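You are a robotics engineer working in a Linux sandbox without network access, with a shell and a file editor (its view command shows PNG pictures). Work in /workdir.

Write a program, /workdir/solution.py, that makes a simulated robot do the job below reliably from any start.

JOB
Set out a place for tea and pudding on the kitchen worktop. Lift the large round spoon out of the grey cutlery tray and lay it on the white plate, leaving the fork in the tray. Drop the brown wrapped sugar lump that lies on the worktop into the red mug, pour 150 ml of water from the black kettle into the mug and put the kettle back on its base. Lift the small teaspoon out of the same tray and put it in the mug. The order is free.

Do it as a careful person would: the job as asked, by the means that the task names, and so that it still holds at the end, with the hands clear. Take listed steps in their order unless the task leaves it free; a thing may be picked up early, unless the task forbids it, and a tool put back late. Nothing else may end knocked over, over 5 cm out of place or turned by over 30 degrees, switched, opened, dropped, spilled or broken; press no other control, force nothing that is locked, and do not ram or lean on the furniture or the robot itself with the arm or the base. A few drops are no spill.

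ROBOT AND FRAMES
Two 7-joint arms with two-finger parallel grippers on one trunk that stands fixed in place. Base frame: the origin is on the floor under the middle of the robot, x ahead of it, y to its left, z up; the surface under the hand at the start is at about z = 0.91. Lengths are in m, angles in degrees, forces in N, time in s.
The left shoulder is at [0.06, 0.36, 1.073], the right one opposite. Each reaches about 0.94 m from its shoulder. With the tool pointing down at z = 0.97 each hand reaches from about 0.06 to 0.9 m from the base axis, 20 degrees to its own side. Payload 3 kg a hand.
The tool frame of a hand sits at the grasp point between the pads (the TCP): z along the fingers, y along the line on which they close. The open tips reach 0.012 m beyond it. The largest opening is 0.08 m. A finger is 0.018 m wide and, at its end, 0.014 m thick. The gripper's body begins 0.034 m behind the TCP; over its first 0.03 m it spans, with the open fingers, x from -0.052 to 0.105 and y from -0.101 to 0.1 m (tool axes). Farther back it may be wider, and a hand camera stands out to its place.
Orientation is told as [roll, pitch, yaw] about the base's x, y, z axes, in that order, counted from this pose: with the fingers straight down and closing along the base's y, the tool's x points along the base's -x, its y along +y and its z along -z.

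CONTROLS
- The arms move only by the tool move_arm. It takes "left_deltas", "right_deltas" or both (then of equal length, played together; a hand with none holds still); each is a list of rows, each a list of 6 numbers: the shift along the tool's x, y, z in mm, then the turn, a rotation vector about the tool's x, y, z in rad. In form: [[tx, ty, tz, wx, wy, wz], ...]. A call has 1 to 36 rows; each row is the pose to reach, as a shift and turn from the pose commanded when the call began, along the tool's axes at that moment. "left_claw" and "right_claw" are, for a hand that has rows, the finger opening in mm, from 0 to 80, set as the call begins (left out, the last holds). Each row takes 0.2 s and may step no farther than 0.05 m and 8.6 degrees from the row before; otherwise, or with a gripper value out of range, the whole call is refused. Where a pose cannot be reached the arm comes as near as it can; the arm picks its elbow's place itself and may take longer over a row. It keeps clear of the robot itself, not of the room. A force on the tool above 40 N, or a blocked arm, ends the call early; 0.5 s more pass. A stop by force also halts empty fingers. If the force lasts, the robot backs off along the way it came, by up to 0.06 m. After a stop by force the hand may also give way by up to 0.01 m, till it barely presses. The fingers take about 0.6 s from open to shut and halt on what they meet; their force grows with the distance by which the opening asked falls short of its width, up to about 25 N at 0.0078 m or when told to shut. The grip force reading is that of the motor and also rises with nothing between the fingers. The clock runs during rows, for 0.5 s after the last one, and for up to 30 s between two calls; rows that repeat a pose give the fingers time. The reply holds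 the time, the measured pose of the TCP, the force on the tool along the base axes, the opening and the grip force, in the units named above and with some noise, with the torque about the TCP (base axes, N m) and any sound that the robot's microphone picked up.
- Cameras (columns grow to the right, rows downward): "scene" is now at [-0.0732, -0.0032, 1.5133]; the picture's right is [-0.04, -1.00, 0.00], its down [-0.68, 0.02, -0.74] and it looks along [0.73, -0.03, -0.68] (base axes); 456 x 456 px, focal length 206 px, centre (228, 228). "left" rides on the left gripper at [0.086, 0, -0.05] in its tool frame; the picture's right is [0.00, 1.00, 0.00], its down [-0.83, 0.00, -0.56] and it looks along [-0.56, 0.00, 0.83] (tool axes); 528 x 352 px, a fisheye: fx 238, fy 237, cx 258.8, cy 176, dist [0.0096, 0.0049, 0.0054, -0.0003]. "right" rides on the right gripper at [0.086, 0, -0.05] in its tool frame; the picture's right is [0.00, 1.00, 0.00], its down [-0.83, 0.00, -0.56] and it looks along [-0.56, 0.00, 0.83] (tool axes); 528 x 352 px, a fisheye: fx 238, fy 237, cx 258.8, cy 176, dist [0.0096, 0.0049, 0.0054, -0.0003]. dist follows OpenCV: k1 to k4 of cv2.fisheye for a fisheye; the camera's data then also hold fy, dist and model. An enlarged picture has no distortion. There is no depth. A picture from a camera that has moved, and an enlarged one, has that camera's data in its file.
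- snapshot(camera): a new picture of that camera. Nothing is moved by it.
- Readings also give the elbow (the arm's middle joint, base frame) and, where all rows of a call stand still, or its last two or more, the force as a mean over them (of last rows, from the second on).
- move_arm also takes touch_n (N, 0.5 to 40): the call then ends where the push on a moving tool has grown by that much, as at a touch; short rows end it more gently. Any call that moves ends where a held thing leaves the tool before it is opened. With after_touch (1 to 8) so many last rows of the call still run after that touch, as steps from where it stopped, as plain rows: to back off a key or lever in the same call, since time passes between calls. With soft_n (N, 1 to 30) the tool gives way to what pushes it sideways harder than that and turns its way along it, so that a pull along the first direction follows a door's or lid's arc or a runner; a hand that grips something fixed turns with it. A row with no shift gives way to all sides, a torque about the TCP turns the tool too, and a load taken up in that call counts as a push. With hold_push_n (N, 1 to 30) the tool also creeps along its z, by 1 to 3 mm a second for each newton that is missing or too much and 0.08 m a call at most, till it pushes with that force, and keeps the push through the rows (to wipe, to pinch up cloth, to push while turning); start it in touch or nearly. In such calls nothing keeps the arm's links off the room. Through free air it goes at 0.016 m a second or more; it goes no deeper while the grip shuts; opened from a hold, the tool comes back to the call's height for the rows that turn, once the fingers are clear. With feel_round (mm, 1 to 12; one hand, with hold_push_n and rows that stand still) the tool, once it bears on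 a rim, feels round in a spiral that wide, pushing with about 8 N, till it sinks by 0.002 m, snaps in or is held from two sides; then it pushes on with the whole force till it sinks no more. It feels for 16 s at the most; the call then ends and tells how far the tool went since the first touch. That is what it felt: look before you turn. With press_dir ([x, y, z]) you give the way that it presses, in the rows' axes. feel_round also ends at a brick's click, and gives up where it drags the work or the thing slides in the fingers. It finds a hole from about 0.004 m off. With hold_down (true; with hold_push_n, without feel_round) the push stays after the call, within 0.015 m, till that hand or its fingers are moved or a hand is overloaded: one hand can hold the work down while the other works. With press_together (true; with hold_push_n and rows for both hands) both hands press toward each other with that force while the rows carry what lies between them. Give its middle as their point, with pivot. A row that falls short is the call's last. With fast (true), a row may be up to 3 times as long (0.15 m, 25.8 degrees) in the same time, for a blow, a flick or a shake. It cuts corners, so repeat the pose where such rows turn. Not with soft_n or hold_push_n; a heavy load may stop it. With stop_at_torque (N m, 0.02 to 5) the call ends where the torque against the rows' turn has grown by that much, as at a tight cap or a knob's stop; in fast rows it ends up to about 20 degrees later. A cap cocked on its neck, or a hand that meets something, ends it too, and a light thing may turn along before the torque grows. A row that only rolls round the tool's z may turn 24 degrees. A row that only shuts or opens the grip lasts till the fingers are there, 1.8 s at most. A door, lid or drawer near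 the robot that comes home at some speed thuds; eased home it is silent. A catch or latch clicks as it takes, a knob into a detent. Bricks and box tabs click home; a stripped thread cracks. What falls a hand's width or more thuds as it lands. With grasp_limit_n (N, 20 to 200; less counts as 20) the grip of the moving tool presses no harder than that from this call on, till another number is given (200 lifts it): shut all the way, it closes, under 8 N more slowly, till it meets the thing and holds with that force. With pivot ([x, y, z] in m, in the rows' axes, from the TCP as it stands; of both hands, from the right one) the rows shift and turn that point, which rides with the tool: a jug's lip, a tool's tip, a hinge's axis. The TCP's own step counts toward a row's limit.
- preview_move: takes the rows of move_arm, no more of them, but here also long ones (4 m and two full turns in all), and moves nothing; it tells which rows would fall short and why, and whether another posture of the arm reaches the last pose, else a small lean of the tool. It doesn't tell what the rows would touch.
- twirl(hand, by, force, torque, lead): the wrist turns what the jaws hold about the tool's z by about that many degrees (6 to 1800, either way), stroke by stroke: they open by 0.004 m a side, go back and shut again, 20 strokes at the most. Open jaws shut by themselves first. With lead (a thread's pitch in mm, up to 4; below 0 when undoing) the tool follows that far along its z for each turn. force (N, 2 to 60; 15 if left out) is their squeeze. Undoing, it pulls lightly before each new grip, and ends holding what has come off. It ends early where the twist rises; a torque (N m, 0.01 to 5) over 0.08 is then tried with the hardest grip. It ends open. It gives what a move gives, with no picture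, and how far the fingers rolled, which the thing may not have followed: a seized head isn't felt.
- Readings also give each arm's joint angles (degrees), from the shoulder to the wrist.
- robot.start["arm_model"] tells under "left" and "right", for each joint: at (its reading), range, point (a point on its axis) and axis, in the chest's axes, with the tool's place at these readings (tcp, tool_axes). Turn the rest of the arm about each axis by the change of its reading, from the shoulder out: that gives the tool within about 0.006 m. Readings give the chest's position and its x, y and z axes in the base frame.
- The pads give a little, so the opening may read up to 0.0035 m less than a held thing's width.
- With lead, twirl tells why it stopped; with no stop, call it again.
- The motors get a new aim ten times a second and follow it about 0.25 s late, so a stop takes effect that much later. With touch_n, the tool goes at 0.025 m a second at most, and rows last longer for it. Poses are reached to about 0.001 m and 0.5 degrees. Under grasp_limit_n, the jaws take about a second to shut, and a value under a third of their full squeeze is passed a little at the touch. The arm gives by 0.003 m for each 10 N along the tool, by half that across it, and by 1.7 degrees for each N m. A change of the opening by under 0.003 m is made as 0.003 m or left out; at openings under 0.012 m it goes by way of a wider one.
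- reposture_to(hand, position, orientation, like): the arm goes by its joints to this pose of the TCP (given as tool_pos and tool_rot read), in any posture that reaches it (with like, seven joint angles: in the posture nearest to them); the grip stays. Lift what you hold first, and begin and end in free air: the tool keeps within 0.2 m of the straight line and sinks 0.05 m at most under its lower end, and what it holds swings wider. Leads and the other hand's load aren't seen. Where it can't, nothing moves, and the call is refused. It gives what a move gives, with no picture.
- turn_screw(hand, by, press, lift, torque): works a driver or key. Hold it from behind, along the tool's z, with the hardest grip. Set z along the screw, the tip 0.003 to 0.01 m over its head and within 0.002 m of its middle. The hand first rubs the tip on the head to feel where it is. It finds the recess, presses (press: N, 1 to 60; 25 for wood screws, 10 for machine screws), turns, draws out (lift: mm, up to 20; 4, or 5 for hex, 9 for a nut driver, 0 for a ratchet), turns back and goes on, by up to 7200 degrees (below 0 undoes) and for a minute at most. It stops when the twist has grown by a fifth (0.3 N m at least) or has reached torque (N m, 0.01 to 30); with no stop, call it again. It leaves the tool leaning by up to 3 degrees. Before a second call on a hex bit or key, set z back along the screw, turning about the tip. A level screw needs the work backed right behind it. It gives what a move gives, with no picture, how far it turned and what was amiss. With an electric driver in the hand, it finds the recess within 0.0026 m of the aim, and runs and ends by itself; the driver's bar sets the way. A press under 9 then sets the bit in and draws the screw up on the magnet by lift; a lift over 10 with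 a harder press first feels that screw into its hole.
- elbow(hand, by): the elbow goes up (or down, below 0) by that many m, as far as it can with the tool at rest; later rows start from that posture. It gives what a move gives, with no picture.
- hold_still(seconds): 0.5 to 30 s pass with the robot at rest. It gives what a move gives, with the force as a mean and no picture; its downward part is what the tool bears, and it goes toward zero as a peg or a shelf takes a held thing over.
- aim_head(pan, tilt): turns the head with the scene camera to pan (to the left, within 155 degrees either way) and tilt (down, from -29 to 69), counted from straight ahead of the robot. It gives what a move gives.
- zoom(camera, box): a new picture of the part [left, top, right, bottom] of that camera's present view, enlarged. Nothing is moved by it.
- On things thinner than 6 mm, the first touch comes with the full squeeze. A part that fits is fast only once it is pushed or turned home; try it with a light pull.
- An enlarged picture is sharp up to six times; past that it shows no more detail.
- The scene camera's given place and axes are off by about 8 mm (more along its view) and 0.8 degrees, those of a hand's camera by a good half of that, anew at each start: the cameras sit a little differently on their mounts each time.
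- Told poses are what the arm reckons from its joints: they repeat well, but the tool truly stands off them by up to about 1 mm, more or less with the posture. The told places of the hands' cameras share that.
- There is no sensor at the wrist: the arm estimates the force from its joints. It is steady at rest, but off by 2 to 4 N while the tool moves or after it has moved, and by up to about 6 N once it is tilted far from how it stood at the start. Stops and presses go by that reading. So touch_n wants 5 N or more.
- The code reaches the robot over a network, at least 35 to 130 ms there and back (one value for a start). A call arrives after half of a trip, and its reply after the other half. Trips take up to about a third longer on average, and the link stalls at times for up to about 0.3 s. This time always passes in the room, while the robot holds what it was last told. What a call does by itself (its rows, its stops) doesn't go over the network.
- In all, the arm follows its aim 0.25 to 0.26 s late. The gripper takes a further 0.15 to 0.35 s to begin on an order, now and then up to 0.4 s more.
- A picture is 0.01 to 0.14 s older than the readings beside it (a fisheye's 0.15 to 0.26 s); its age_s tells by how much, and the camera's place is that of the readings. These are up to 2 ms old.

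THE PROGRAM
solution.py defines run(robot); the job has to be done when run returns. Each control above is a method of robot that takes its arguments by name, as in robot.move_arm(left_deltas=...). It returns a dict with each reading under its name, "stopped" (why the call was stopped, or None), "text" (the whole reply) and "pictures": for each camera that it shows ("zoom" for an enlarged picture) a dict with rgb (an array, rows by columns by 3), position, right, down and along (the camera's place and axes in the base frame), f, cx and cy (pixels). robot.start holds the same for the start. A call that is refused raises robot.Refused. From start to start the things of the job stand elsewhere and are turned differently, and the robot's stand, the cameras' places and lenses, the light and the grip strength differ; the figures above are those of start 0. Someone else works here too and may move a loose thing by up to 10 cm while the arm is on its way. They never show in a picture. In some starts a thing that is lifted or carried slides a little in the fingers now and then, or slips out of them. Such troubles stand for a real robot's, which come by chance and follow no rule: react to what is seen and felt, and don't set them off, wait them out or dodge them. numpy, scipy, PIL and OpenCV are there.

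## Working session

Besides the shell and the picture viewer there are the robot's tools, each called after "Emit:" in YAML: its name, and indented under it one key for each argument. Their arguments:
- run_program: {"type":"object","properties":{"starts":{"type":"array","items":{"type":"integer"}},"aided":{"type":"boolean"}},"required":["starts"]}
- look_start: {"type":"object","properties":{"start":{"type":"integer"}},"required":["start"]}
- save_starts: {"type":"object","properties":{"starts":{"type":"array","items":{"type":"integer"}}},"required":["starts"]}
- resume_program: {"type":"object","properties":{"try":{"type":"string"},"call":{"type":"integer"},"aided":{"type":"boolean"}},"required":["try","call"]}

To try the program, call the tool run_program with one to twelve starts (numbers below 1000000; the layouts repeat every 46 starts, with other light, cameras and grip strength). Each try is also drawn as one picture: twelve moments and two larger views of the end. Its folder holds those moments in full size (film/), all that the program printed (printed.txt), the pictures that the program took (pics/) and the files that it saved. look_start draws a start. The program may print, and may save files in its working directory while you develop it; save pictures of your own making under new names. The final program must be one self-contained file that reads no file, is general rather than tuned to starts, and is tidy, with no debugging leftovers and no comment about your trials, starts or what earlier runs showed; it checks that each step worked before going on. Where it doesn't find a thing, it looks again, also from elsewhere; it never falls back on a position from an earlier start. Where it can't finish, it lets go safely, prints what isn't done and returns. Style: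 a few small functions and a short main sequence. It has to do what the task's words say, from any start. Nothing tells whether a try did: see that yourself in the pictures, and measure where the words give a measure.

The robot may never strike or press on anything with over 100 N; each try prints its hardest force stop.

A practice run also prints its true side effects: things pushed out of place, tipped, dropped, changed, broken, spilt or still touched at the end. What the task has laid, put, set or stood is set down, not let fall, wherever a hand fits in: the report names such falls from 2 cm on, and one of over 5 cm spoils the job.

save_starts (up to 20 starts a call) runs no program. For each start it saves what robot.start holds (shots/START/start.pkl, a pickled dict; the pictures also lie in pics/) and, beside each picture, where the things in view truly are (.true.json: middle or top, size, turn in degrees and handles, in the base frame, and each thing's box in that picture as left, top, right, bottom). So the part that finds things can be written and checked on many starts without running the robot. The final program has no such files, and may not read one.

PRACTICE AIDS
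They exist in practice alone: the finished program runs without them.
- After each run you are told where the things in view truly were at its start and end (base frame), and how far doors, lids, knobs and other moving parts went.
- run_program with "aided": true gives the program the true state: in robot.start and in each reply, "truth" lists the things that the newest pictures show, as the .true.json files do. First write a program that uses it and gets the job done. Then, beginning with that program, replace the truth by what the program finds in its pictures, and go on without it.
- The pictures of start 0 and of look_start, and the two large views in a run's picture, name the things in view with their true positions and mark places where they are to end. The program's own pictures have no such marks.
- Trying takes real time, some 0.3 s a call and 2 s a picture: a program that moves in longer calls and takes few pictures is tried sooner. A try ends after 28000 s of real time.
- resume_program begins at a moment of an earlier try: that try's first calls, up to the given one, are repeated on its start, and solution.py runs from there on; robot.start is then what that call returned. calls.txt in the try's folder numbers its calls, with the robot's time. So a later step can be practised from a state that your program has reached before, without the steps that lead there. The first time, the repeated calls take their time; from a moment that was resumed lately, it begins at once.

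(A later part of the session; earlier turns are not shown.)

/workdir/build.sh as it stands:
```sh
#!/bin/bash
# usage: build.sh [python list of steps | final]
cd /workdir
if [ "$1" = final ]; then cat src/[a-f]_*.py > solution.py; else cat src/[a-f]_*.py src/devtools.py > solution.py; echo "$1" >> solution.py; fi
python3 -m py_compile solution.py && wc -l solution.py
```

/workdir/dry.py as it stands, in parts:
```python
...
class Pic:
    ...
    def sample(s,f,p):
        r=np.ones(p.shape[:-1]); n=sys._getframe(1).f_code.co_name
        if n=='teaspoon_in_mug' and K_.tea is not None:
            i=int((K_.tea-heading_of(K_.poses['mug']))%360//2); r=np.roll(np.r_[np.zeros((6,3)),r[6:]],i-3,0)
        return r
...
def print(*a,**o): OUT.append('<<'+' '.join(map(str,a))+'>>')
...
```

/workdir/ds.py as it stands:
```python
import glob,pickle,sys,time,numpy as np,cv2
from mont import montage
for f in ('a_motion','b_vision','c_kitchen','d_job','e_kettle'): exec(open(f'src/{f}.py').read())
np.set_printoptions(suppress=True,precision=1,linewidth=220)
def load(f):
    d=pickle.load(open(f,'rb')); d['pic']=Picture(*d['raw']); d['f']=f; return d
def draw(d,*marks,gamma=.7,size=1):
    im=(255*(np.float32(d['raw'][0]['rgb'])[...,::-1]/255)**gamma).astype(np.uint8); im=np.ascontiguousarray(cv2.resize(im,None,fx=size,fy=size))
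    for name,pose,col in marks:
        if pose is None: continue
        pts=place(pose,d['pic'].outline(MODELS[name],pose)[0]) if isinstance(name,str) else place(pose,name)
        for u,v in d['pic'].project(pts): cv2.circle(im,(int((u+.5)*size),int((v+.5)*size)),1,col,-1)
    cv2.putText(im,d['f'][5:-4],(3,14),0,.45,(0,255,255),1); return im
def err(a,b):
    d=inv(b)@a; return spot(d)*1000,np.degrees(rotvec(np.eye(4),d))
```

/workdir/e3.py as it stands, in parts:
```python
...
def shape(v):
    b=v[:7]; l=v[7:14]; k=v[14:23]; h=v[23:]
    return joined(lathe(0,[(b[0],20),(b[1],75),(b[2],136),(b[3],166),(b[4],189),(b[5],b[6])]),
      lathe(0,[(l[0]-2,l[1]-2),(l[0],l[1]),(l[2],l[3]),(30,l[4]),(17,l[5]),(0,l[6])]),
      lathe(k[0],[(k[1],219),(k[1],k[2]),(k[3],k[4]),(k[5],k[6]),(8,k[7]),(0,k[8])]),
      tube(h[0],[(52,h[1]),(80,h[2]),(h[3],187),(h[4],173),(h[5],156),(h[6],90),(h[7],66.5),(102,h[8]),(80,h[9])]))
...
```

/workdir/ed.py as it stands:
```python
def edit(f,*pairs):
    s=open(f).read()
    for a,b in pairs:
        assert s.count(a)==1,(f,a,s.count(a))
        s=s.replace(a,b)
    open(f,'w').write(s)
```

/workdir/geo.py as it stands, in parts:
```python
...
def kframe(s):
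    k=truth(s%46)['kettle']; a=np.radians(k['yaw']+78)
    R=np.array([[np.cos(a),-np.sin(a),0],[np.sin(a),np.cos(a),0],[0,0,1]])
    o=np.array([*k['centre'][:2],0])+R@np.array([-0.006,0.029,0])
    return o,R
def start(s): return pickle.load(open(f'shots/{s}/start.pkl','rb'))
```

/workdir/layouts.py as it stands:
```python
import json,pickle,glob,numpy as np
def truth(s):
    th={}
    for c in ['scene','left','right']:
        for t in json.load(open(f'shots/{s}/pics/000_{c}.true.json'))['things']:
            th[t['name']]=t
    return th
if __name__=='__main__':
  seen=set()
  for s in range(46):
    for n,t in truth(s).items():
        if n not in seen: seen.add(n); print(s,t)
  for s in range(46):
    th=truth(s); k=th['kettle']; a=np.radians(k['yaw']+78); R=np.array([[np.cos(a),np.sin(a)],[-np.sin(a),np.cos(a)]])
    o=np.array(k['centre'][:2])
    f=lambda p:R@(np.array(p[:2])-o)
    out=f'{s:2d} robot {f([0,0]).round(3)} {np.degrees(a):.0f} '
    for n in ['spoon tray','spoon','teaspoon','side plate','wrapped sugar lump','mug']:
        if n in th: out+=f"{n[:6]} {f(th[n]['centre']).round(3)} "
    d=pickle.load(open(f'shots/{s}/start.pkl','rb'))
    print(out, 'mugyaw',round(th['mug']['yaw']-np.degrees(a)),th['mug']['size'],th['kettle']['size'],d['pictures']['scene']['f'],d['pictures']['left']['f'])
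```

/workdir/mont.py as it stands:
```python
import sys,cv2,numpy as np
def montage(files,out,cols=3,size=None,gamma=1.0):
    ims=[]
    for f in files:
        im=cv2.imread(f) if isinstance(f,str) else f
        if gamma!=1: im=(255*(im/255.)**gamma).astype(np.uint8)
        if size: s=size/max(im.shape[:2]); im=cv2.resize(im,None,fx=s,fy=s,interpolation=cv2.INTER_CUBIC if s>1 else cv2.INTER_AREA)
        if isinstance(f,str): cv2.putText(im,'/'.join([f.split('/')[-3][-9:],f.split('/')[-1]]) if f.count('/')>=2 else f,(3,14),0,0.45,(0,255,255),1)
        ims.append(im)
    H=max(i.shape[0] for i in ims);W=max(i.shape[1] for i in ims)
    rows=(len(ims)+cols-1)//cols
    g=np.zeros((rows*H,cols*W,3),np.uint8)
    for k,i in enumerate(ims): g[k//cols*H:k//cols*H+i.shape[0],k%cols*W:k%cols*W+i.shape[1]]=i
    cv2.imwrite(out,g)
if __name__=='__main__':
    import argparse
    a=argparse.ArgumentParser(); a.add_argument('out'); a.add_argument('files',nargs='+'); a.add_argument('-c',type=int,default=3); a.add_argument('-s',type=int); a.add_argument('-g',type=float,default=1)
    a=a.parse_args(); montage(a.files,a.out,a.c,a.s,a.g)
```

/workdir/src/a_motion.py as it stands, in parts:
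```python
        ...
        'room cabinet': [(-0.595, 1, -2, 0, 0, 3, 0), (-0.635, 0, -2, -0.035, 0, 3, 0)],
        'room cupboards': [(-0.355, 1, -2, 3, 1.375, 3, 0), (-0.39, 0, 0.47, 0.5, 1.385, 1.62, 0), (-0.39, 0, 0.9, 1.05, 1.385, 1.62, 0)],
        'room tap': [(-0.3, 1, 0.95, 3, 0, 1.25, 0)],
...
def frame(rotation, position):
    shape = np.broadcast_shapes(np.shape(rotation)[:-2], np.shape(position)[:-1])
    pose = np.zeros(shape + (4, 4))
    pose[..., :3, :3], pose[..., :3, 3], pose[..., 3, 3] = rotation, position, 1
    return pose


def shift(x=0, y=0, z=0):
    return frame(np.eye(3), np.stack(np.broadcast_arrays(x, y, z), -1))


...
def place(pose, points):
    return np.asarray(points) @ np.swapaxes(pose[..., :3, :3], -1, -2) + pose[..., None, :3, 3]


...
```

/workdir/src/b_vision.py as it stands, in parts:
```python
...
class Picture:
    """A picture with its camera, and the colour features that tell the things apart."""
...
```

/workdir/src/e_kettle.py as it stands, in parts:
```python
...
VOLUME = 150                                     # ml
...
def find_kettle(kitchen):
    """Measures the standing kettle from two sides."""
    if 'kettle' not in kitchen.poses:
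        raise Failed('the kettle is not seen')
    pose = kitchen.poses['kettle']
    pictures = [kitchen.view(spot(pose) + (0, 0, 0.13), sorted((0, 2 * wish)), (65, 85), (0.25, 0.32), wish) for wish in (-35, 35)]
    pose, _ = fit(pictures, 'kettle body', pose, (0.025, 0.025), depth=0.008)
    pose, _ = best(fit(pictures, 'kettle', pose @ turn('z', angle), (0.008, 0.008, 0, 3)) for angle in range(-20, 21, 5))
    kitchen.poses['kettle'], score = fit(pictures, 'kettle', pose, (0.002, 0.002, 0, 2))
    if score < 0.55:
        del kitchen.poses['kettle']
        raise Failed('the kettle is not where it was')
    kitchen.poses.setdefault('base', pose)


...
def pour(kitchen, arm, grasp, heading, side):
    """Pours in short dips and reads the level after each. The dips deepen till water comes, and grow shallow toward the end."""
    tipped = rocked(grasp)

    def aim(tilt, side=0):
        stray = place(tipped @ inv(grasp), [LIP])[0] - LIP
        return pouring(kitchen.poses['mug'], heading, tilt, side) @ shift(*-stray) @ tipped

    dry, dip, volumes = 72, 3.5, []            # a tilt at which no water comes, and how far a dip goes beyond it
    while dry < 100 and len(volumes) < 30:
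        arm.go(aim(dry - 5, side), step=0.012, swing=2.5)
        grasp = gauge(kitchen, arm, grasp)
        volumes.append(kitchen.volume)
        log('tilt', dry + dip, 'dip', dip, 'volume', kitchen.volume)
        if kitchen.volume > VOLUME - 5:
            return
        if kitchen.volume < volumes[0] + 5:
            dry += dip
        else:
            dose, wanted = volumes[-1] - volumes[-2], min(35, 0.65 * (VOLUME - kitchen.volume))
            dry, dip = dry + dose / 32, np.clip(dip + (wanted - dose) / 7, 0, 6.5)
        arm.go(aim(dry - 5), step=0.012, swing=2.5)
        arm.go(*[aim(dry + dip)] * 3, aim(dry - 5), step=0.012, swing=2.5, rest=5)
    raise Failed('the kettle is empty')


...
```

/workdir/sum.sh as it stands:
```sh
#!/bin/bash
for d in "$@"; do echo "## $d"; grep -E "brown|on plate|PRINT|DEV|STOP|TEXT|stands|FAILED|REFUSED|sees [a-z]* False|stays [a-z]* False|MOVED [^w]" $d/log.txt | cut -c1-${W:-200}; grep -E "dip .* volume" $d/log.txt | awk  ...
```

View /workdir/mine/g1.png

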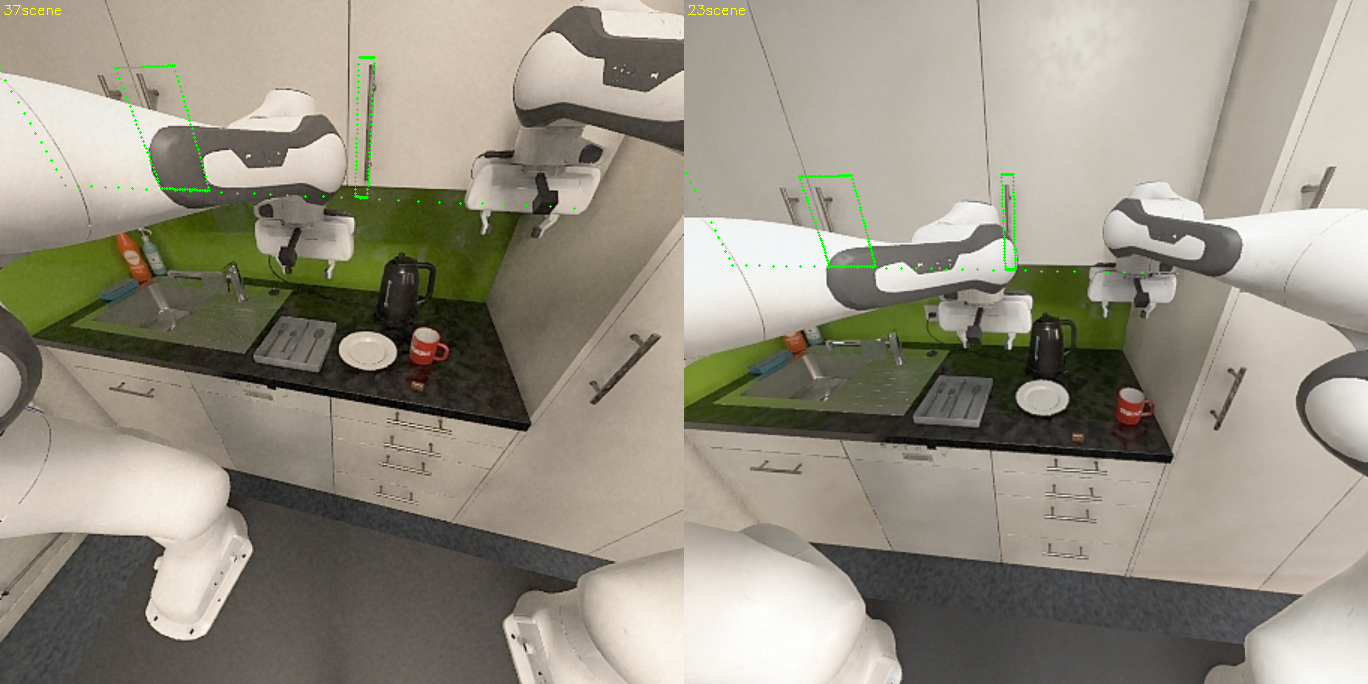

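```bash
cd /workdir; export OMP_NUM_THREADS=1 OPENBLAS_NUM_THREADS=1; cat > g5.py <<'E'
from ds import *
import geo
ims=[]
for s in (37,23,44):
    st=geo.start(s); o,K=geo.kframe(s); room=frame(K,o)@shift(.18,-.374); p=Picture(st['pictures']['scene'])
    z,y=np.mgrid[1.8:1.3:-.002,1.45:0.3:-.002]
    im=np.nan_to_num(p.sample(p.rgb,place(room,np.stack([0*y-.38,y,z],-1)))).astype(np.uint8)[...,::-1].copy()
    for yy in np.arange(.4,1.45,.1): u=int((1.45-yy)/.002); cv2.line(im,(u,0),(u,12),(0,0,255)); cv2.putText(im,'%.1f'%yy,(u-10,24),0,.35,(0,0,255))
    for zz in (1.4,1.5,1.6,1.7): v=int((1.8-zz)/.002); cv2.line(im,(0,v),(12,v),(0,0,255))
    ims.append(im)
montage(ims,'mine/g1.png',1)
E
python3 -W ignore g5.py
```

```text
(no output)
```

View /workdir/mine/g1.png

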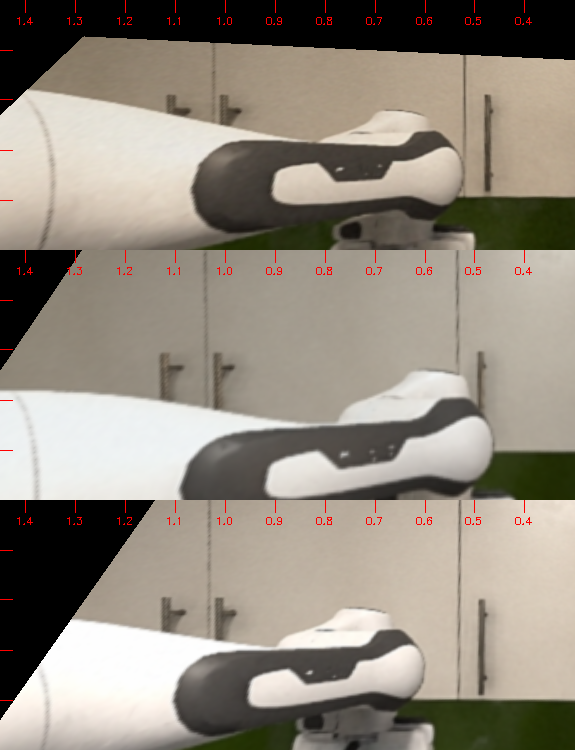

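```bash
cd /workdir; export OMP_NUM_THREADS=1 OPENBLAS_NUM_THREADS=1; python3 - <<'E'
from ed import edit
edit('src/a_motion.py',("(-0.39, 0, 0.9, 1.05, 1.385, 1.62, 0)","(-0.39, 0, 0.99, 1.14, 1.385, 1.62, 0)"))
E
grep -h "in hand" runs/036_start?/log.txt | sed 's/.*true tilt//' | cut -c1-14 | tr '\n' ' '; cat > flow4.py <<'E'
import numpy as np
from scipy.optimize import least_squares
def dip2(V,lo,hi,th0,c,p,S,hold=.4):
    n=np.ceil((hi-lo)/2.5-1e-6)*.2; t=np.arange(0,2*n+1.+hold,.04); x=lo
    for a in np.interp(t,[0,n,n+hold,2*n+hold],[lo,hi,hi,lo]):
        x+=(a-x)*.04/.12; V+=.04*c*max(x-th0-V/S,0)**p
    return V,x-th0-V/S
A=[(89.5,3.5,2),(93,3.5,49),(92.8,1.8,73),(95,3.3,122),(93.3,0,135),(93.7,0,147)]
B=[(89.5,3.5,17),(92.6,6.1,79),(90.7,2.2,96),(93.8,4.8,137),(90.4,.1,141),(90.8,.4,147)]
def sim(seq,th0,c,p,S):
    V=0;o=[]
    for t,d,_ in seq: V=dip2(V,t-d-5,t,th0,c,p,S)[0]; o.append(V)
    return np.array(o)
if __name__=='__main__':
    f=lambda x:np.concatenate([np.diff(sim(s,t,*x[2:])-[v for *_,v in s],prepend=0) for s,t in zip((A,B),x[:2])])
    r=least_squares(f,[88,87,10,1,35]); print(r.x.round(2),r.fun.round(0))
E
python3 flow4.py
```

```text
 [ 0.8 -0. ] l  [ 3.1 -0.8] l  [66.3 -0. ] l  [68.7 -0.7] l  [72.4 -1.2] l  [75.6 -1.1] l  [78.6 -1.5] l  [82.6 -1.4] l  [83.4 -2.1] l  [84.3 -1.8] l  [85.9 -1.8] l  [86.4 -2. ] l  [-0.8  0.9] l  [-0.7 -0.1] l  [-1.2 -0.1] l  [ 0.5 -0.1] l  [ 3.3 -1.2] l  [66.8 -0.2] l  [69.5 -0.5] l  [73.  -0.9] l  [76.4 -0.8] l  [79.4 -0.8] l  [79.9 -1. ] l  [82.  -1.3] l  [82.3 -1.2] l  [83.6 -1.5] l  [83.8 -1.4] l  [1.4 0.2] lip  [ 1. -1.] lip  [-1.6 -0.4] l [78.63 77.15  0.    6.91 38.56] [ 6. -2. -0.  1. -2. -0.  2. -2. -6.  4.  0. -1.]
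```

```bash
cd /workdir; export OMP_NUM_THREADS=1 OPENBLAS_NUM_THREADS=1; cat > flow5.py <<'E'
from flow4 import *
for p in (.75,1,1.5,2,2.5):
    f=lambda x:np.concatenate([np.diff(sim(s,t,x[2],p,x[3])-[v for *_,v in s],prepend=0) for s,t in zip((A,B),x[:2])])
    r=least_squares(f,[88,87,10,35]); print(p,r.x.round(2),r.fun.round(0))
rng=np.random.default_rng(1)
def trial(model,gain,cap,frac,lo,slope):
    th0=rng.uniform(82,93); S=rng.uniform(28,42); V=0; dry,d,vs=72,3.5,[]; worst=-9
    while len(vs)<30:
        vs.append(V+rng.normal(0,1.5) if V>2 else 0)
        if vs[-1]>145: break
        if vs[-1]<vs[0]+5: dry+=d
        else:
            dose,w=vs[-1]-vs[-2],min(cap,frac*(150-vs[-1])); dry,d=dry+dose/slope,np.clip(d+(w-dose)/gain,lo,6.5)
        e=rng.normal(0,.3); V,h=dip2(V,dry-5+e,dry+d+e,th0,*model,S); worst=max(worst,h)
    return V,len(vs),worst
for a in [(7,35,.65,0,32),(11,35,.65,0,32),(11,35,.65,-2,36),(14,35,.65,-2,36),(11,40,.6,-2,36),(14,40,.7,-2,38),(11,30,.6,-2,36)]:
    o=[]
    for m in ((14.7,.76),(15,1),(8,1.5),(3.5,2)):
        r=np.array([trial(m,*a) for _ in range(200)]); o.append('%.0f+-%.1f max %.0f n %.1f h %.1f'%(r[:,0].mean(),r[:,0].std(),r[:,0].max(),r[:,1].mean(),r[:,2].max()))
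    print(a,' | '.join(o))
E
python3 flow5.py
```

```text
0.75 [89.09 87.38 24.27 43.21] [ 1. -3.  3.  0. -1.  1.  5. -6. -3.  6. -4. -4.]
1 [88.65 86.95 16.24 42.55] [ 3. -3.  2.  0. -1.  1.  4. -5. -3.  7. -3. -3.]
1.5 [87.78 86.16  6.47 40.99] [ 4. -3.  1.  1. -2.  0.  4. -4. -4.  6. -2. -2.]
2 [86.92 85.34  2.21 40.2 ] [ 5. -3.  1.  1. -2. -0.  3. -4. -5.  6. -1. -2.]
2.5 [86.06 84.5   0.67 39.74] [ 5. -2.  1.  1. -2. -0.  3. -3. -5.  5. -1. -2.]
(7, 35, 0.65, 0, 32) 149+-3.0 max 159 n 10.4 h -3.5 | 149+-3.9 max 170 n 10.4 h -3.5 | 150+-5.4 max 170 n 10.2 h -2.9 | 151+-5.9 max 174 n 10.2 h -2.5
(11, 35, 0.65, 0, 32) 151+-3.8 max 163 n 10.0 h -3.5 | 150+-3.6 max 161 n 9.8 h -3.3 | 149+-3.5 max 159 n 10.2 h -2.6 | 150+-3.4 max 162 n 10.4 h -2.3
(11, 35, 0.65, -2, 36) 150+-3.4 max 159 n 10.0 h -3.7 | 149+-3.1 max 159 n 10.0 h -3.5 | 149+-2.9 max 159 n 10.3 h -3.2 | 149+-3.0 max 161 n 10.6 h -2.5
(14, 35, 0.65, -2, 36) 152+-4.4 max 164 n 10.1 h -3.9 | 150+-3.7 max 166 n 9.8 h -3.8 | 150+-3.7 max 164 n 10.0 h -3.1 | 150+-3.5 max 161 n 10.4 h -2.7
(11, 40, 0.6, -2, 36) 150+-3.6 max 158 n 10.0 h -3.8 | 149+-3.2 max 161 n 10.0 h -3.9 | 149+-3.1 max 164 n 10.4 h -2.7 | 148+-2.8 max 158 n 10.4 h -2.7
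(14, 40, 0.7, -2, 38) 153+-4.5 max 164 n 9.8 h -4.2 | 151+-3.9 max 166 n 9.6 h -4.0 | 150+-3.8 max 165 n 9.8 h -3.6 | 150+-3.8 max 162 n 9.8 h -2.5
(11, 30, 0.6, -2, 36) 150+-3.1 max 162 n 10.7 h -3.4 | 149+-3.2 max 157 n 10.7 h -3.2 | 149+-3.3 max 159 n 11.1 h -3.1 | 149+-3.1 max 160 n 11.1 h -2.8/workdir/flow4.py:6: RuntimeWarning: overflow encountered in scalar power
  x+=(a-x)*.04/.12; V+=.04*c*max(x-th0-V/S,0)**p
numpy/lib/_function_base_impl.py:1518: RuntimeWarning: invalid value encountered in subtract
  a = op(a[slice1], a[slice2])
```

```bash
cd /workdir; python3 - <<'E'
from ed import edit
edit('src/e_kettle.py',("dry + dose / 32, np.clip(dip + (wanted - dose) / 7, 0, 6.5)","dry + dose / 38, np.clip(dip + (wanted - dose) / 11, -2, 6.5)"),("kitchen.volume > VOLUME - 5","kitchen.volume > VOLUME - 4"))
E
./build.sh ''
```

```text
1346 solution.py
```

Emit:
run_program:
  starts: [21,31,42,13]
  aided: true

```text
start 21: the program ran to its end; ended at 712 s after 374 calls; force stops 0; side effects: none; picture: runs/037_start21/film.png
truly, at the start (base frame, m): spoon middle [0.45, 0.175, 0.917], turned 0.0 degrees; side plate middle [0.401, -0.014, 0.921], turned 71.0 degrees; wrapped sugar lump middle [0.614, -0.307, 0.916], turned -75.0 degrees; mug middle [0.373, -0.226, 0.956], turned -176.0 degrees; kettle middle [0.716, -0.114, 1.03], turned -78.0 degrees; teaspoon middle [0.45, 0.265, 0.917], turned 0.0 degrees; kettle lid middle [0.711, -0.089, 1.136], turned to -0.0 degrees (shut 0.0, open 82.0); spoon tray middle [0.45, 0.23, 0.925], turned 90.0 degrees; kettle switch middle [0.63, -0.157, 0.948], turned to 0.0 degrees (shut 0.0, open 14.0)
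truly, at the end (base frame, m): spoon middle [0.403, -0.003, 0.934], turned -108.0 degrees; side plate middle [0.401, -0.014, 0.921], turned 71.0 degrees; mug middle [0.354, -0.275, 0.956], turned -172.0 degrees; kettle middle [0.683, -0.067, 1.03], turned 151.0 degrees; kettle base top [0.71, -0.085, 0.927], turned 0.0 degrees; teaspoon middle [0.366, -0.279, 0.97], turned 47.0 degrees; tap lever middle [0.673, 0.576, 1.064], turned to -0.0 degrees (shut 0.0, open 28.0); kettle lid middle [0.705, -0.08, 1.136], turned to -0.0 degrees (shut 0.0, open 82.0); dish cloth middle [0.658, 0.655, 0.997], its own corners [[0.683, 0.62, 0.944], [0.648, 0.706, 0.957], [0.629, 0.701, 0.958], [0.661, 0.614, 0.945]], 20% lying open; fork middle [0.45, 0.315, 0.917], turned 0.0 degrees
truly, parts that move: kettle lid turns from 0 (shut) to 82 (open) degrees: -0 at the start, -0 to -0 on the way, -0 at the end; kettle switch turns from 0 (shut) to 14 (open) degrees: 0 at the start, 0 to 0 on the way, 0 at the end; tap lever turns from 0 (shut) to 28 (open) degrees: -0 at the start, -0 to -0 on the way, -0 at the end; cutlery drawer slides from 0 (shut) to 420 (open) mm: 0 at the start, 0 to 0 on the way, 0 at the end; portion drawer slides from 0 (shut) to 420 (open) mm: 0 at the start, 0 to 0 on the way, 0 at the end; dishwasher door turns from 0 (shut) to 89 (open) degrees: 0 at the start, 0 to 0 on the way, 0 at the end
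the mug has been moved

start 31: the program ran to its end; ended at 502 s after 239 calls; force stops 0; side effects: none; picture: runs/037_start31/film.png
truly, at the start (base frame, m): spoon middle [0.4, 0.025, 0.917], turned 0.0 degrees; side plate middle [0.371, -0.214, 0.921], turned -165.0 degrees; wrapped sugar lump middle [0.543, -0.412, 0.916], turned 16.0 degrees; mug middle [0.487, -0.553, 0.956], turned 21.0 degrees; kettle middle [0.666, -0.264, 1.03], turned -78.0 degrees; teaspoon middle [0.4, 0.115, 0.917], turned 0.0 degrees; kettle lid middle [0.661, -0.239, 1.136], turned to -0.0 degrees (shut 0.0, open 82.0); spoon tray middle [0.4, 0.08, 0.925], turned 90.0 degrees
truly, at the end (base frame, m): spoon middle [0.37, -0.197, 0.933], turned -101.0 degrees; side plate middle [0.371, -0.214, 0.921], turned -165.0 degrees; wrapped sugar lump middle [0.466, -0.553, 0.922], turned -35.0 degrees; mug middle [0.486, -0.546, 0.956], turned 11.0 degrees; kettle middle [0.668, -0.259, 1.03], turned -80.0 degrees; kettle base top [0.661, -0.233, 0.927], turned -1.0 degrees; teaspoon middle [0.463, -0.559, 0.971], turned 49.0 degrees; tap lever middle [0.623, 0.426, 1.064], turned to -0.0 degrees (shut 0.0, open 28.0); kettle lid middle [0.663, -0.233, 1.136], turned to -0.0 degrees (shut 0.0, open 82.0); dish cloth middle [0.608, 0.505, 0.997], its own corners [[0.633, 0.47, 0.944], [0.598, 0.556, 0.957], [0.579, 0.551, 0.958], [0.611, 0.464, 0.945]], 20% lying open; kettle switch middle [0.58, -0.298, 0.948], turned to 0.0 degrees (shut 0.0, open 14.0)
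truly, parts that move: kettle lid turns from 0 (shut) to 82 (open) degrees: -0 at the start, -0 to -0 on the way, -0 at the end; tap lever turns from 0 (shut) to 28 (open) degrees: -0 at the start, -0 to -0 on the way, -0 at the end; kettle switch turns from 0 (shut) to 14 (open) degrees: 0 at the start, 0 to 0 on the way, 0 at the end; cutlery drawer slides from 0 (shut) to 420 (open) mm: 0 at the start, 0 to 0 on the way, 0 at the end; portion drawer slides from 0 (shut) to 420 (open) mm: 0 at the start, 0 to 0 on the way, 0 at the end; dishwasher start key slides from 0 (shut) to 3 (open) mm: -0 at the start, -0 to -0 on the way, -0 at the end; glass cupboard door turns from 0 (shut) to 95 (open) degrees: 0 at the start, 0 to 0 on the way, 0 at the end; dishwasher door turns from 0 (shut) to 89 (open) degrees: 0 at the start, 0 to 0 on the way, 0 at the end
the kettle is not where it was
the kettle is not seen
the kettle is not seen
the kettle is not seen
not done: pour water
stopped in row 4 (right hand): the arm was blocked; the commanded pose is now the measured one

start 42: the program ran to its end; ended at 704 s after 364 calls; force stops 0; side effects: none; picture: runs/037_start42/film.png
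truly, at the start (base frame, m): spoon middle [0.45, 0.075, 0.917], turned 0.0 degrees; side plate middle [0.452, -0.156, 0.921], turned 146.0 degrees; wrapped sugar lump middle [0.606, -0.397, 0.916], turned -161.0 degrees; mug middle [0.42, -0.514, 0.956], turned -168.0 degrees; kettle middle [0.716, -0.214, 1.03], turned -78.0 degrees; teaspoon middle [0.45, 0.165, 0.917], turned 0.0 degrees; kettle lid middle [0.711, -0.189, 1.136], turned to -0.0 degrees (shut 0.0, open 82.0); spoon tray middle [0.45, 0.13, 0.925], turned 90.0 degrees; kettle switch middle [0.63, -0.257, 0.948], turned to 0.0 degrees (shut 0.0, open 14.0)
truly, at the end (base frame, m): spoon middle [0.524, -0.187, 0.935], turned -108.0 degrees; side plate middle [0.519, -0.19, 0.921], turned 146.0 degrees; mug middle [0.423, -0.492, 0.956], turned -168.0 degrees; kettle middle [0.682, -0.171, 1.03], turned 149.0 degrees; teaspoon middle [0.442, -0.499, 0.971], turned 119.0 degrees; tap lever middle [0.673, 0.476, 1.064], turned to -0.0 degrees (shut 0.0, open 28.0); dish cloth middle [0.658, 0.555, 0.997], its own corners [[0.683, 0.52, 0.944], [0.648, 0.606, 0.957], [0.629, 0.601, 0.958], [0.661, 0.514, 0.945]], 20% lying open; kettle lid middle [0.704, -0.184, 1.136], turned to -0.0 degrees (shut 0.0, open 82.0)
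truly, parts that move: kettle lid turns from 0 (shut) to 82 (open) degrees: -0 at the start, -0 to -0 on the way, -0 at the end; kettle switch turns from 0 (shut) to 14 (open) degrees: 0 at the start, 0 to 0 on the way, 0 at the end; tap lever turns from 0 (shut) to 28 (open) degrees: -0 at the start, -0 to -0 on the way, -0 at the end; cutlery drawer slides from 0 (shut) to 420 (open) mm: 0 at the start, 0 to 0 on the way, 0 at the end; portion drawer slides from 0 (shut) to 420 (open) mm: 0 at the start, 0 to 0 on the way, 0 at the end; fridge door turns from 0 (shut) to 105 (open) degrees: 0 at the start, 0 to 0 on the way, 0 at the end; dishwasher start key slides from 0 (shut) to 3 (open) mm: -0 at the start, -0 to -0 on the way, -0 at the end; dishwasher rinse key slides from 0 (shut) to 3 (open) mm: -0 at the start, -0 to -0 on the way, -0 at the end
the fingers missed the teaspoon

start 13: the program ran to its end; ended at 839 s after 416 calls; force stops 0; side effects: none; picture: runs/037_start13/film.png
truly, at the start (base frame, m): spoon middle [0.5, 0.025, 0.917], turned 0.0 degrees; side plate middle [0.513, -0.158, 0.921], turned 87.0 degrees; wrapped sugar lump middle [0.448, -0.489, 0.916], turned 121.0 degrees; mug middle [0.412, -0.376, 0.956], turned 87.0 degrees; kettle middle [0.766, -0.264, 1.03], turned -78.0 degrees; teaspoon middle [0.5, 0.115, 0.917], turned 0.0 degrees; spoon tray middle [0.5, 0.08, 0.925], turned 90.0 degrees
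truly, at the end (base frame, m): spoon middle [0.51, -0.152, 0.934], turned -64.0 degrees; side plate middle [0.513, -0.158, 0.921], turned 87.0 degrees; mug middle [0.414, -0.379, 0.956], turned 84.0 degrees; kettle middle [0.734, -0.214, 1.03], turned 143.0 degrees; teaspoon middle [0.403, -0.397, 0.971], turned 5.0 degrees; tap lever middle [0.723, 0.426, 1.064], turned to -0.0 degrees (shut 0.0, open 28.0); dish cloth middle [0.708, 0.505, 0.997], its own corners [[0.733, 0.47, 0.944], [0.698, 0.556, 0.957], [0.679, 0.551, 0.958], [0.711, 0.464, 0.945]], 20% lying open
truly, parts that move: tap lever turns from 0 (shut) to 28 (open) degrees: -0 at the start, -0 to -0 on the way, -0 at the end; kettle switch turns from 0 (shut) to 14 (open) degrees: 0 at the start, 0 to 0 on the way, 0 at the end; kettle lid turns from 0 (shut) to 82 (open) degrees: -0 at the start, -0 to -0 on the way, -0 at the end; cutlery drawer slides from 0 (shut) to 420 (open) mm: 0 at the start, 0 to 0 on the way, 0 at the end; portion drawer slides from 0 (shut) to 420 (open) mm: 0 at the start, 0 to 0 on the way, 0 at the end; dishwasher rinse key slides from 0 (shut) to 3 (open) mm: -0 at the start, -0 to -0 on the way, -0 at the end; dishwasher quick key slides from 0 (shut) to 3 (open) mm: -0 at the start, -0 to -0 on the way, -0 at the end; dishwasher start key slides from 0 (shut) to 3 (open) mm: -0 at the start, -0 to -0 on the way, -0 at the end
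the kettle is not where it was
```

```bash
cd /workdir; W=250 ./sum.sh runs/037*; grep -h "\] kettle \|survey" runs/037_start31/log.txt | cut -c1-220 | head -8;  grep -h "\] kettle " runs/037_start{13,21,42}/log.txt | cut -c1-100
```

```text
## runs/037_start13
[203 409 798] stands [-1.  -0.7  2.2] [-0.3 -0.8 -0.1]
[214 425 826] PRINT the kettle is not where it was
[278 591 1013] stands [ 2.1 -0.2  1.5] [-0.4 -0.1  0.4]
[318 666 1093] brown 0.214
[349 728 1159] MOVED teaspoon [0.437, -0.344, 0.986] [0.42, -0.341, 0.971] -12.0 5.0 tool at 0.064
[413 833 1278] on plate 0.763 0.007
75.5/3.5:0 79.0/3.5:0 82.5/3.5:0 86.0/3.5:0 89.5/3.5:0 93.0/3.5:11 95.5/5.7:51 96.1/5.2:86 97.0/5.2:117 97.0/4.4:137 96.4/3.3:147 75.5/3.5:147 
## runs/037_start21
[25 36 53] MOVED mug [0.373, -0.226, 0.956] [0.353, -0.274, 0.956] -176.0 -171.0 tool at 0.117
[27 40 55] stays mug False 0.09 0.68
[27 40 55] PRINT the mug has been moved
[85 161 203] DEVIATES move_arm left from [ 44.2  63.8  12.7  24.2 -55.8  75.7 -48.8] want [  61.4   99.    32.5    6.   -36.4  159.2 -209. ] got [ -35.6   57.6   86.7  104.6  -28.6   39.6 -164.5] gap 0.043
[226 450 836] stands [-1.2 -1.7  3.7] [ 0.7 -0.8 -0.6]
[267 528 918] brown 0.218
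[301 591 989] MOVED teaspoon [0.386, -0.181, 0.991] [0.385, -0.185, 0.97] 49.0 48.0 tool at 0.069
[371 706 1111] on plate 0.767 0.013
75.5/3.5:0 79.0/3.5:0 82.5/3.5:0 86.0/3.5:0 89.5/3.5:0 93.0/3.5:26 94.5/4.3:64 95.2/4.1:96 96.4/4.3:130 95.4/2.5:143 94.9/1.7:152 
## runs/037_start31
[64 114 148] PRINT the kettle is not where it was
[73 139 172] PRINT the kettle is not seen
[76 148 185] PRINT the kettle is not seen
[79 157 198] PRINT the kettle is not seen
[79 157 198] === FAILED pour_water real 84s
[79 157 198] PRINT not done: pour water
[110 222 265] brown 0.327
[141 302 360] DEVIATES move_arm right from [  27.9   14.1   31.4  126.3  -19.9   40.1 -107.2] want [  12.8  -50.8  -14.9  155.3  -15.7   82.7 -203.2] got [  22.2  -52.7  -22.5  154.8  -21.1   84.7 -197.6] gap 0.08
[147 321 373] MOVED teaspoon [0.358, -0.384, 0.993] [0.343, -0.4, 0.973] 29.0 54.0 tool at 0.071
[148 323 375] STOP move_arm stopped in row 4 (right hand): the arm was blocked; the commanded pose is now the measured one
[148 323 375] DEVIATES move_arm right from [  25.9    7.1  -14.7  126.8  -20.8  119.  -197.3] want [  27.    19.7  -13.3  105.2  -18.4  128.1 -200.2] got [  25.9    9.3  -14.3  122.   -20.1  120.9 -197.8] gap 0.043
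[148 324 375] PRINT stopped in row 4 (right hand): the arm was blocked; the commanded pose is now the measured one
[234 491 540] on plate 0.879 0.019

## runs/037_start42
[36 57 70] MOVED side plate [0.452, -0.156, 0.921] [0.519, -0.19, 0.921] 146.0 146.0 tool at 0.211
[185 378 777] stands [ 1.3 -0.6 -1.2] [ 0.6  0.5 -0.5]
[227 458 865] brown 0.243
[254 510 916] PRINT the fingers missed the teaspoon
[288 576 987] MOVED teaspoon [0.364, -0.308, 0.984] [0.365, -0.312, 0.971] 94.0 96.0 tool at 0.057
[320 625 1051] MOVED teaspoon [0.436, -0.504, 0.973] [0.442, -0.499, 0.971] 107.0 119.0 tool at 0.05
[360 696 1121] on plate 0.745 0.007
75.5/3.5:0 79.0/3.5:0 82.5/3.5:0 86.0/3.5:0 89.5/3.5:21 91.3/4.8:60 92.0/4.4:92 93.1/4.7:128 92.1/2.7:141 91.8/2.1:152 
[17 18 34] survey [0.86, 0.64, 0.64, 0.75] plate [ 2.6 -5.6 -0. ] tray [ 6.9  5.7 -0. ] sugar [-10.8  11.2  -0. ] mug [ 0.1  2.2 -0. ] kettle [165.7 -83.2  -0. ]
[53 98 122] survey [0.86, 0.64, 0.66, 0.78] plate [ 2.6 -5.6 -0. ] tray [ 6.9  5.7 -0. ] sugar [-10.8  11.2  -0. ] mug [ 0.7 -2.1  0. ] kettle [165.7 -83.2  -0. ]
[73 139 172] survey [0.86, 0.64, 0.64, 0.78] plate [ 2.6 -5.6 -0. ] tray [ 6.9  5.7 -0. ] sugar [-10.8  11.2  -0. ] mug [ 0.7 -2.1  0. ] kettle NONE
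[76 148 185] survey [0.86, 0.65, 0.63, 0.78] plate [ 2.6 -5.6 -0. ] tray [ 6.9  5.7 -0. ] sugar [-10.8  11.2  -0. ] mug [ 0.7 -2.1  0. ] kettle NONE
[79 157 198] survey [0.86, 0.65, 0.65, 0.78] plate [ 2.6 -5.6 -0. ] tray [ 6.9  5.7 -0. ] sugar [-10.8  11.2  -0. ] mug [ 0.7 -2.1  0. ] kettle NONE
[82 166 214] survey [0.86, 0.64, 0.65, 0.78] plate [ 2.6 -5.6 -0. ] tray [ 6.9  5.7 -0. ] sugar [-10.8  11.2  -0. ] mug [ 0.7 -2.1  0. ] kettle NONE
[117 232 280] survey [0.86, 0.65, 0.29, 0.77] plate [ 2.6 -5.6 -0. ] tray [ 6.9  5.7 -0. ] sugar NONE mug [ 0.7 -1.9  0. ] kettle NONE
[172 366 419] survey [0.86, 0.65, 0.29, 0.73] plate [ 2.6 -5.6 -0. ] tray [1.1 0.2 0. ] sugar NONE mug [-0.1 -1.7  0. ] kettle NONE
[15 14 31] survey [0.88, 0.68, 0.6, 0.8] plate [-2.5 -1.9  0. ] tray [ 1.2 -5.5  0. ] sugar [-15.4  
[42 61 73] survey [0.88, 0.68, 0.55, 0.83] plate [-2.5 -1.9  0. ] tray [ 1.2 -5.5  0. ] sugar [-15.4
[50 72 97] kettle 0.64 err [ 0.1 -1.5  0. ] rot [ 0.   0.  -1.2] z 0.926 base [0.76, -0.235, 0.921] 
[93 183 229] kettle 0.68 err [0.8 1.2 0. ] rot [0.  0.  0.8] z 0.926 base [0.76, -0.235, 0.921] true
[221 448 848] survey [0.88, 0.68, 0.57, 0.82] plate [-2.5 -1.9  0. ] tray [ 1.2 -5.5  0. ] sugar [10
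[231 470 877] kettle 0.65 err [-0.2  2.9  0. ] rot [ 0.  0. -0.] z 0.926 base [0.76, -0.235, 0.921] 
[247 515 929] kettle 0.66 err [0.3 4.9 0. ] rot [0.  0.  0.7] z 0.926 base [0.76, -0.235, 0.921] tru
[289 608 1039] kettle 0.65 err [-0.3  3.1  0. ] rot [0.  0.  1.3] z 0.926 base [0.76, -0.235, 0.921]
[294 625 1053] survey [0.88, 0.68, 0.56, 0.82] plate [-2.5 -1.9  0. ] tray [ 1.2 -5.5  0. ] sugar [1
[322 670 1098] survey [0.88, 0.68, 0.34, 0.81] plate [-2.5 -1.9  0. ] tray [ 1.2 -5.5  0. ] sugar NO
[359 742 1174] survey [0.88, 0.68, 0.33, 0.81] plate [-2.5 -1.9  0. ] tray [ 0.6 -0.9  0. ] sugar NO
[386 782 1223] survey [0.88, 0.68, 0.27, 0.8] plate [-2.5 -1.9  0. ] tray [ 0.6 -0.9  0. ] sugar NON
[15 15 31] survey [0.87, 0.66, 0.64, 0.85] plate [0.3 2.2 0. ] tray [9.3 1.9 0. ] sugar [ -2.1 -12.7
[37 53 67] survey [0.87, 0.67, 0.63, 0.84] plate [0.3 2.2 0. ] tray [9.3 1.9 0. ] sugar [ -2.1 -12.7
[64 94 112] survey [0.87, 0.66, 0.63, 0.83] plate [0.3 2.2 0. ] tray [9.3 1.9 0. ] sugar [ -2.1 -12.
[74 109 139] kettle 0.65 err [-3.4 -2.8  0. ] rot [ 0.   0.  -0.2] z 0.926 base [0.71, -0.085, 0.921
[116 226 269] kettle 0.65 err [2.6 1.7 0. ] rot [0.  0.  0.5] z 0.926 base [0.71, -0.085, 0.921] tru
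[237 465 862] kettle 0.63 err [1.7 1.4 0. ] rot [ 0.   0.  -0.3] z 0.926 base [0.71, -0.085, 0.921] 
[242 483 874] survey [0.87, 0.66, 0.62, 0.81] plate [0.3 2.2 0. ] tray [9.3 1.9 0. ] sugar [ -2.1 -1
[272 533 924] survey [0.87, 0.66, 0.37, 0.76] plate [0.3 2.2 0. ] tray [9.3 1.9 0. ] sugar NONE mug 
[317 617 1015] survey [0.87, 0.67, 0.4, 0.79] plate [0.3 2.2 0. ] tray [-1.  -0.6  0. ] sugar NONE m
[344 656 1062] survey [0.87, 0.68, 0.22, 0.8] plate [0.3 2.2 0. ] tray [-1.  -0.6  0. ] sugar NONE m
[16 15 31] survey [0.9, 0.76, 0.61, 0.78] plate [-6.9  3.4 -0. ] tray [  1.7 -12.6  -0. ] sugar [-9.
[44 68 81] survey [0.89, 0.76, 0.65, 0.84] plate [-5.8  5.6 -0. ] tray [  1.7 -12.6  -0. ] sugar [-9
[53 82 108] kettle 0.67 err [-3.  -3.1 -0. ] rot [ 0.  0. -1.] z 0.926 base [0.71, -0.185, 0.921] tr
[81 166 216] kettle 0.66 err [ 0.6  0.4 -0. ] rot [0.  0.  0.5] z 0.926 base [0.71, -0.185, 0.921] t
[196 395 805] kettle 0.66 err [ 1.9 -0.7 -0. ] rot [0.  0.  1.5] z 0.926 base [0.71, -0.185, 0.921] 
[201 413 819] survey [0.89, 0.76, 0.66, 0.83] plate [-5.8  5.6 -0. ] tray [  1.7 -12.6  -0. ] sugar 
[231 462 869] survey [0.89, 0.76, 0.3, 0.8] plate [-5.8  5.6 -0. ] tray [  1.7 -12.6  -0. ] sugar NO
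[264 523 928] survey [0.89, 0.76, 0.32, 0.8] plate [-5.8  5.6 -0. ] tray [ 0.8 -1.9  0. ] sugar NONE
[299 592 1004] survey [0.89, 0.76, 0.33, 0.77] plate [-5.8  5.6 -0. ] tray [ 0.7 -0.7  0. ] sugar NO
[331 642 1065] survey [0.89, 0.77, 0.19, 0.55] plate [-5.8  5.6 -0. ] tray [ 0.7 -0.7  0. ] sugar NO
```

```bash
cd /workdir; export OMP_NUM_THREADS=1 OPENBLAS_NUM_THREADS=1; ls runs/037_start13/d2[01]*; ls runs/037_start31/d0[5-7]*; cat > g1.py <<'E'
from ds import *
ims=[]
for f in ('037_start31/d017_survey','037_start31/d073_survey','037_start13/d209_view','037_start13/d214_view'):
    if not glob.glob(f'runs/{f}.pkl'): continue
    d=load(f'runs/{f}.pkl'); im=draw(d,('kettle',d['poses'].get('kettle'),(0,255,0)),('kettle',d['true']['kettle'],(0,0,255))); ims.append(cv2.resize(im,(600,int(600*im.shape[0]/im.shape[1]))))
montage(ims,'mine/g1.png',2)
E
python3 -W ignore g1.py; grep -B6 -A3 "missed the teaspoon" runs/037_start42/log.txt | cut -c1-200;  grep -B12 -A3 "STOP" runs/037_start31/log.txt | cut -c1-200; grep -B3 -A3 "DEVI" runs/037_start21/log.txt | cut -c1-200; python3 -c "
import geo; print(geo.start(0)['arm_model']['right']['range'])"
```

```text
runs/037_start13/d203_set_kettle_down.pkl
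runs/037_start13/d209_view.pkl
runs/037_start13/d214_view.pkl
runs/037_start31/d053_survey.pkl
runs/037_start31/d059_view.pkl
runs/037_start31/d064_view.pkl
runs/037_start31/d073_survey.pkl
runs/037_start31/d076_survey.pkl
runs/037_start31/d079_survey.pkl
[236 470 877] sees tray True [0.67] err [ 0.8 -1.9  0. ] rot [ 0.   0.  -0.5]
[236 470 886] choose handle the teaspoon right [1.2, 1.07, 1.18, 1.23] [-0.04, -0.0, 11.66, 33.91, 70.22, -0.01, -0.12, 0.04] 9s
[248 498 907] stays teaspoon True 0.96 0.96
[251 502 911] stays teaspoon True 0.8 0.8
[253 508 915] touch True short by [-2.5  0.2 16.2] z 0.934
[254 510 916] grip right 0.0
[254 510 916] PRINT the fingers missed the teaspoon
[259 517 923] sees mug True [0.71] err [1.6 0.1 0. ] rot [0. 0. 1.]
[259 517 923] rim 1.063 1.646 160
[264 523 928] survey [0.89, 0.76, 0.32, 0.8] plate [-5.8  5.6 -0. ] tray [ 0.8 -1.9  0. ] sugar NONE mug [1.6 0.1 0. ] kettle [ 1.9 -0.7 -0. ]
[123 249 291] sees teaspoon True [0.9, 0.85, 0.77, 0.71] err [-1.1  0.2 -0.8] rot [0.  0.  0.7]
[123 249 291] sees tray True [0.64] err [1.1 0.2 0. ] rot [0.  0.  0.3]
[123 249 313] choose handle the teaspoon right [-0.07, 1.04, -0.07, 1.05, -0.07, 1.03] [-0.04, -0.0, 6.31, -13.18, 82.02, 0.0, -0.03, 0.04] 22s
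[134 290 342] stays teaspoon True 0.85 0.85
[137 294 346] stays teaspoon True 0.74 0.74
[139 300 351] touch True short by [-0.6  0.1  9.1] z 0.929
[140 302 352] grip right 0.0088
[140 302 353] choose carry the teaspoon on right [1.25] [30.39, 82.35, -0.05, 0.08, 0.02] 0s
[141 302 360] DEVIATES move_arm right from [  27.9   14.1   31.4  126.3  -19.9   40.1 -107.2] want [  12.8  -50.8  -14.9  155.3  -15.7   82.7 -203.2] got [  22.2  -52.7  -22.5  154.8  -21.1   84.7 -19
[143 311 362] stays mug True 0.5 0.5
[146 321 371] touch True short by [-0.5  0.6  7.7] z 1.038
[147 321 373] MOVED teaspoon [0.358, -0.384, 0.993] [0.343, -0.4, 0.973] 29.0 54.0 tool at 0.071
[148 323 375] STOP move_arm stopped in row 4 (right hand): the arm was blocked; the commanded pose is now the measured one
[148 323 375] DEVIATES move_arm right from [  25.9    7.1  -14.7  126.8  -20.8  119.  -197.3] want [  27.    19.7  -13.3  105.2  -18.4  128.1 -200.2] got [  25.9    9.3  -14.3  122.   -20.1  120.9 -19
[148 324 375] PRINT stopped in row 4 (right hand): the arm was blocked; the commanded pose is now the measured one
[163 350 400] sees mug True [0.74] err [-0.1 -1.7  0. ] rot [0.  0.  0.1]
[74 109 145] choose pour right [-0.08, 1.46] [151.95, 6.14, 108.45, 0.98, 0.01, 0.1, 0.01] 6s
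[74 109 159] choose turn the kettle left [0.97, 0.92, 1.05, 1.03, 0.99, 0.92] [-110.0, 36.2, 50.09, 19.51, 0.18] 15s
[84 161 194] grip left 0.0248
[85 161 203] DEVIATES move_arm left from [ 44.2  63.8  12.7  24.2 -55.8  75.7 -48.8] want [  61.4   99.    32.5    6.   -36.4  159.2 -209. ] got [ -35.6   57.6   86.7  104.6  -28.6   39.6 -164.5] gap 
[87 172 210] choose turn the kettle right [1.56, 1.57] [-19.78, 47.54, 4.31, 1.41, -0.84] 4s
[97 195 228] grip right 0.0232
[116 226 269] kettle 0.65 err [2.6 1.7 0. ] rot [0.  0.  0.5] z 0.926 base [0.71, -0.085, 0.921] true [706.4 -82.5 925.9]
[[-164.0, 164.0], [-99.0, 99.0], [-164.0, 164.0], [6.0, 174.0], [-164.0, 164.0], [-33.0, 179.0], [-209.0, 119.0]]
```

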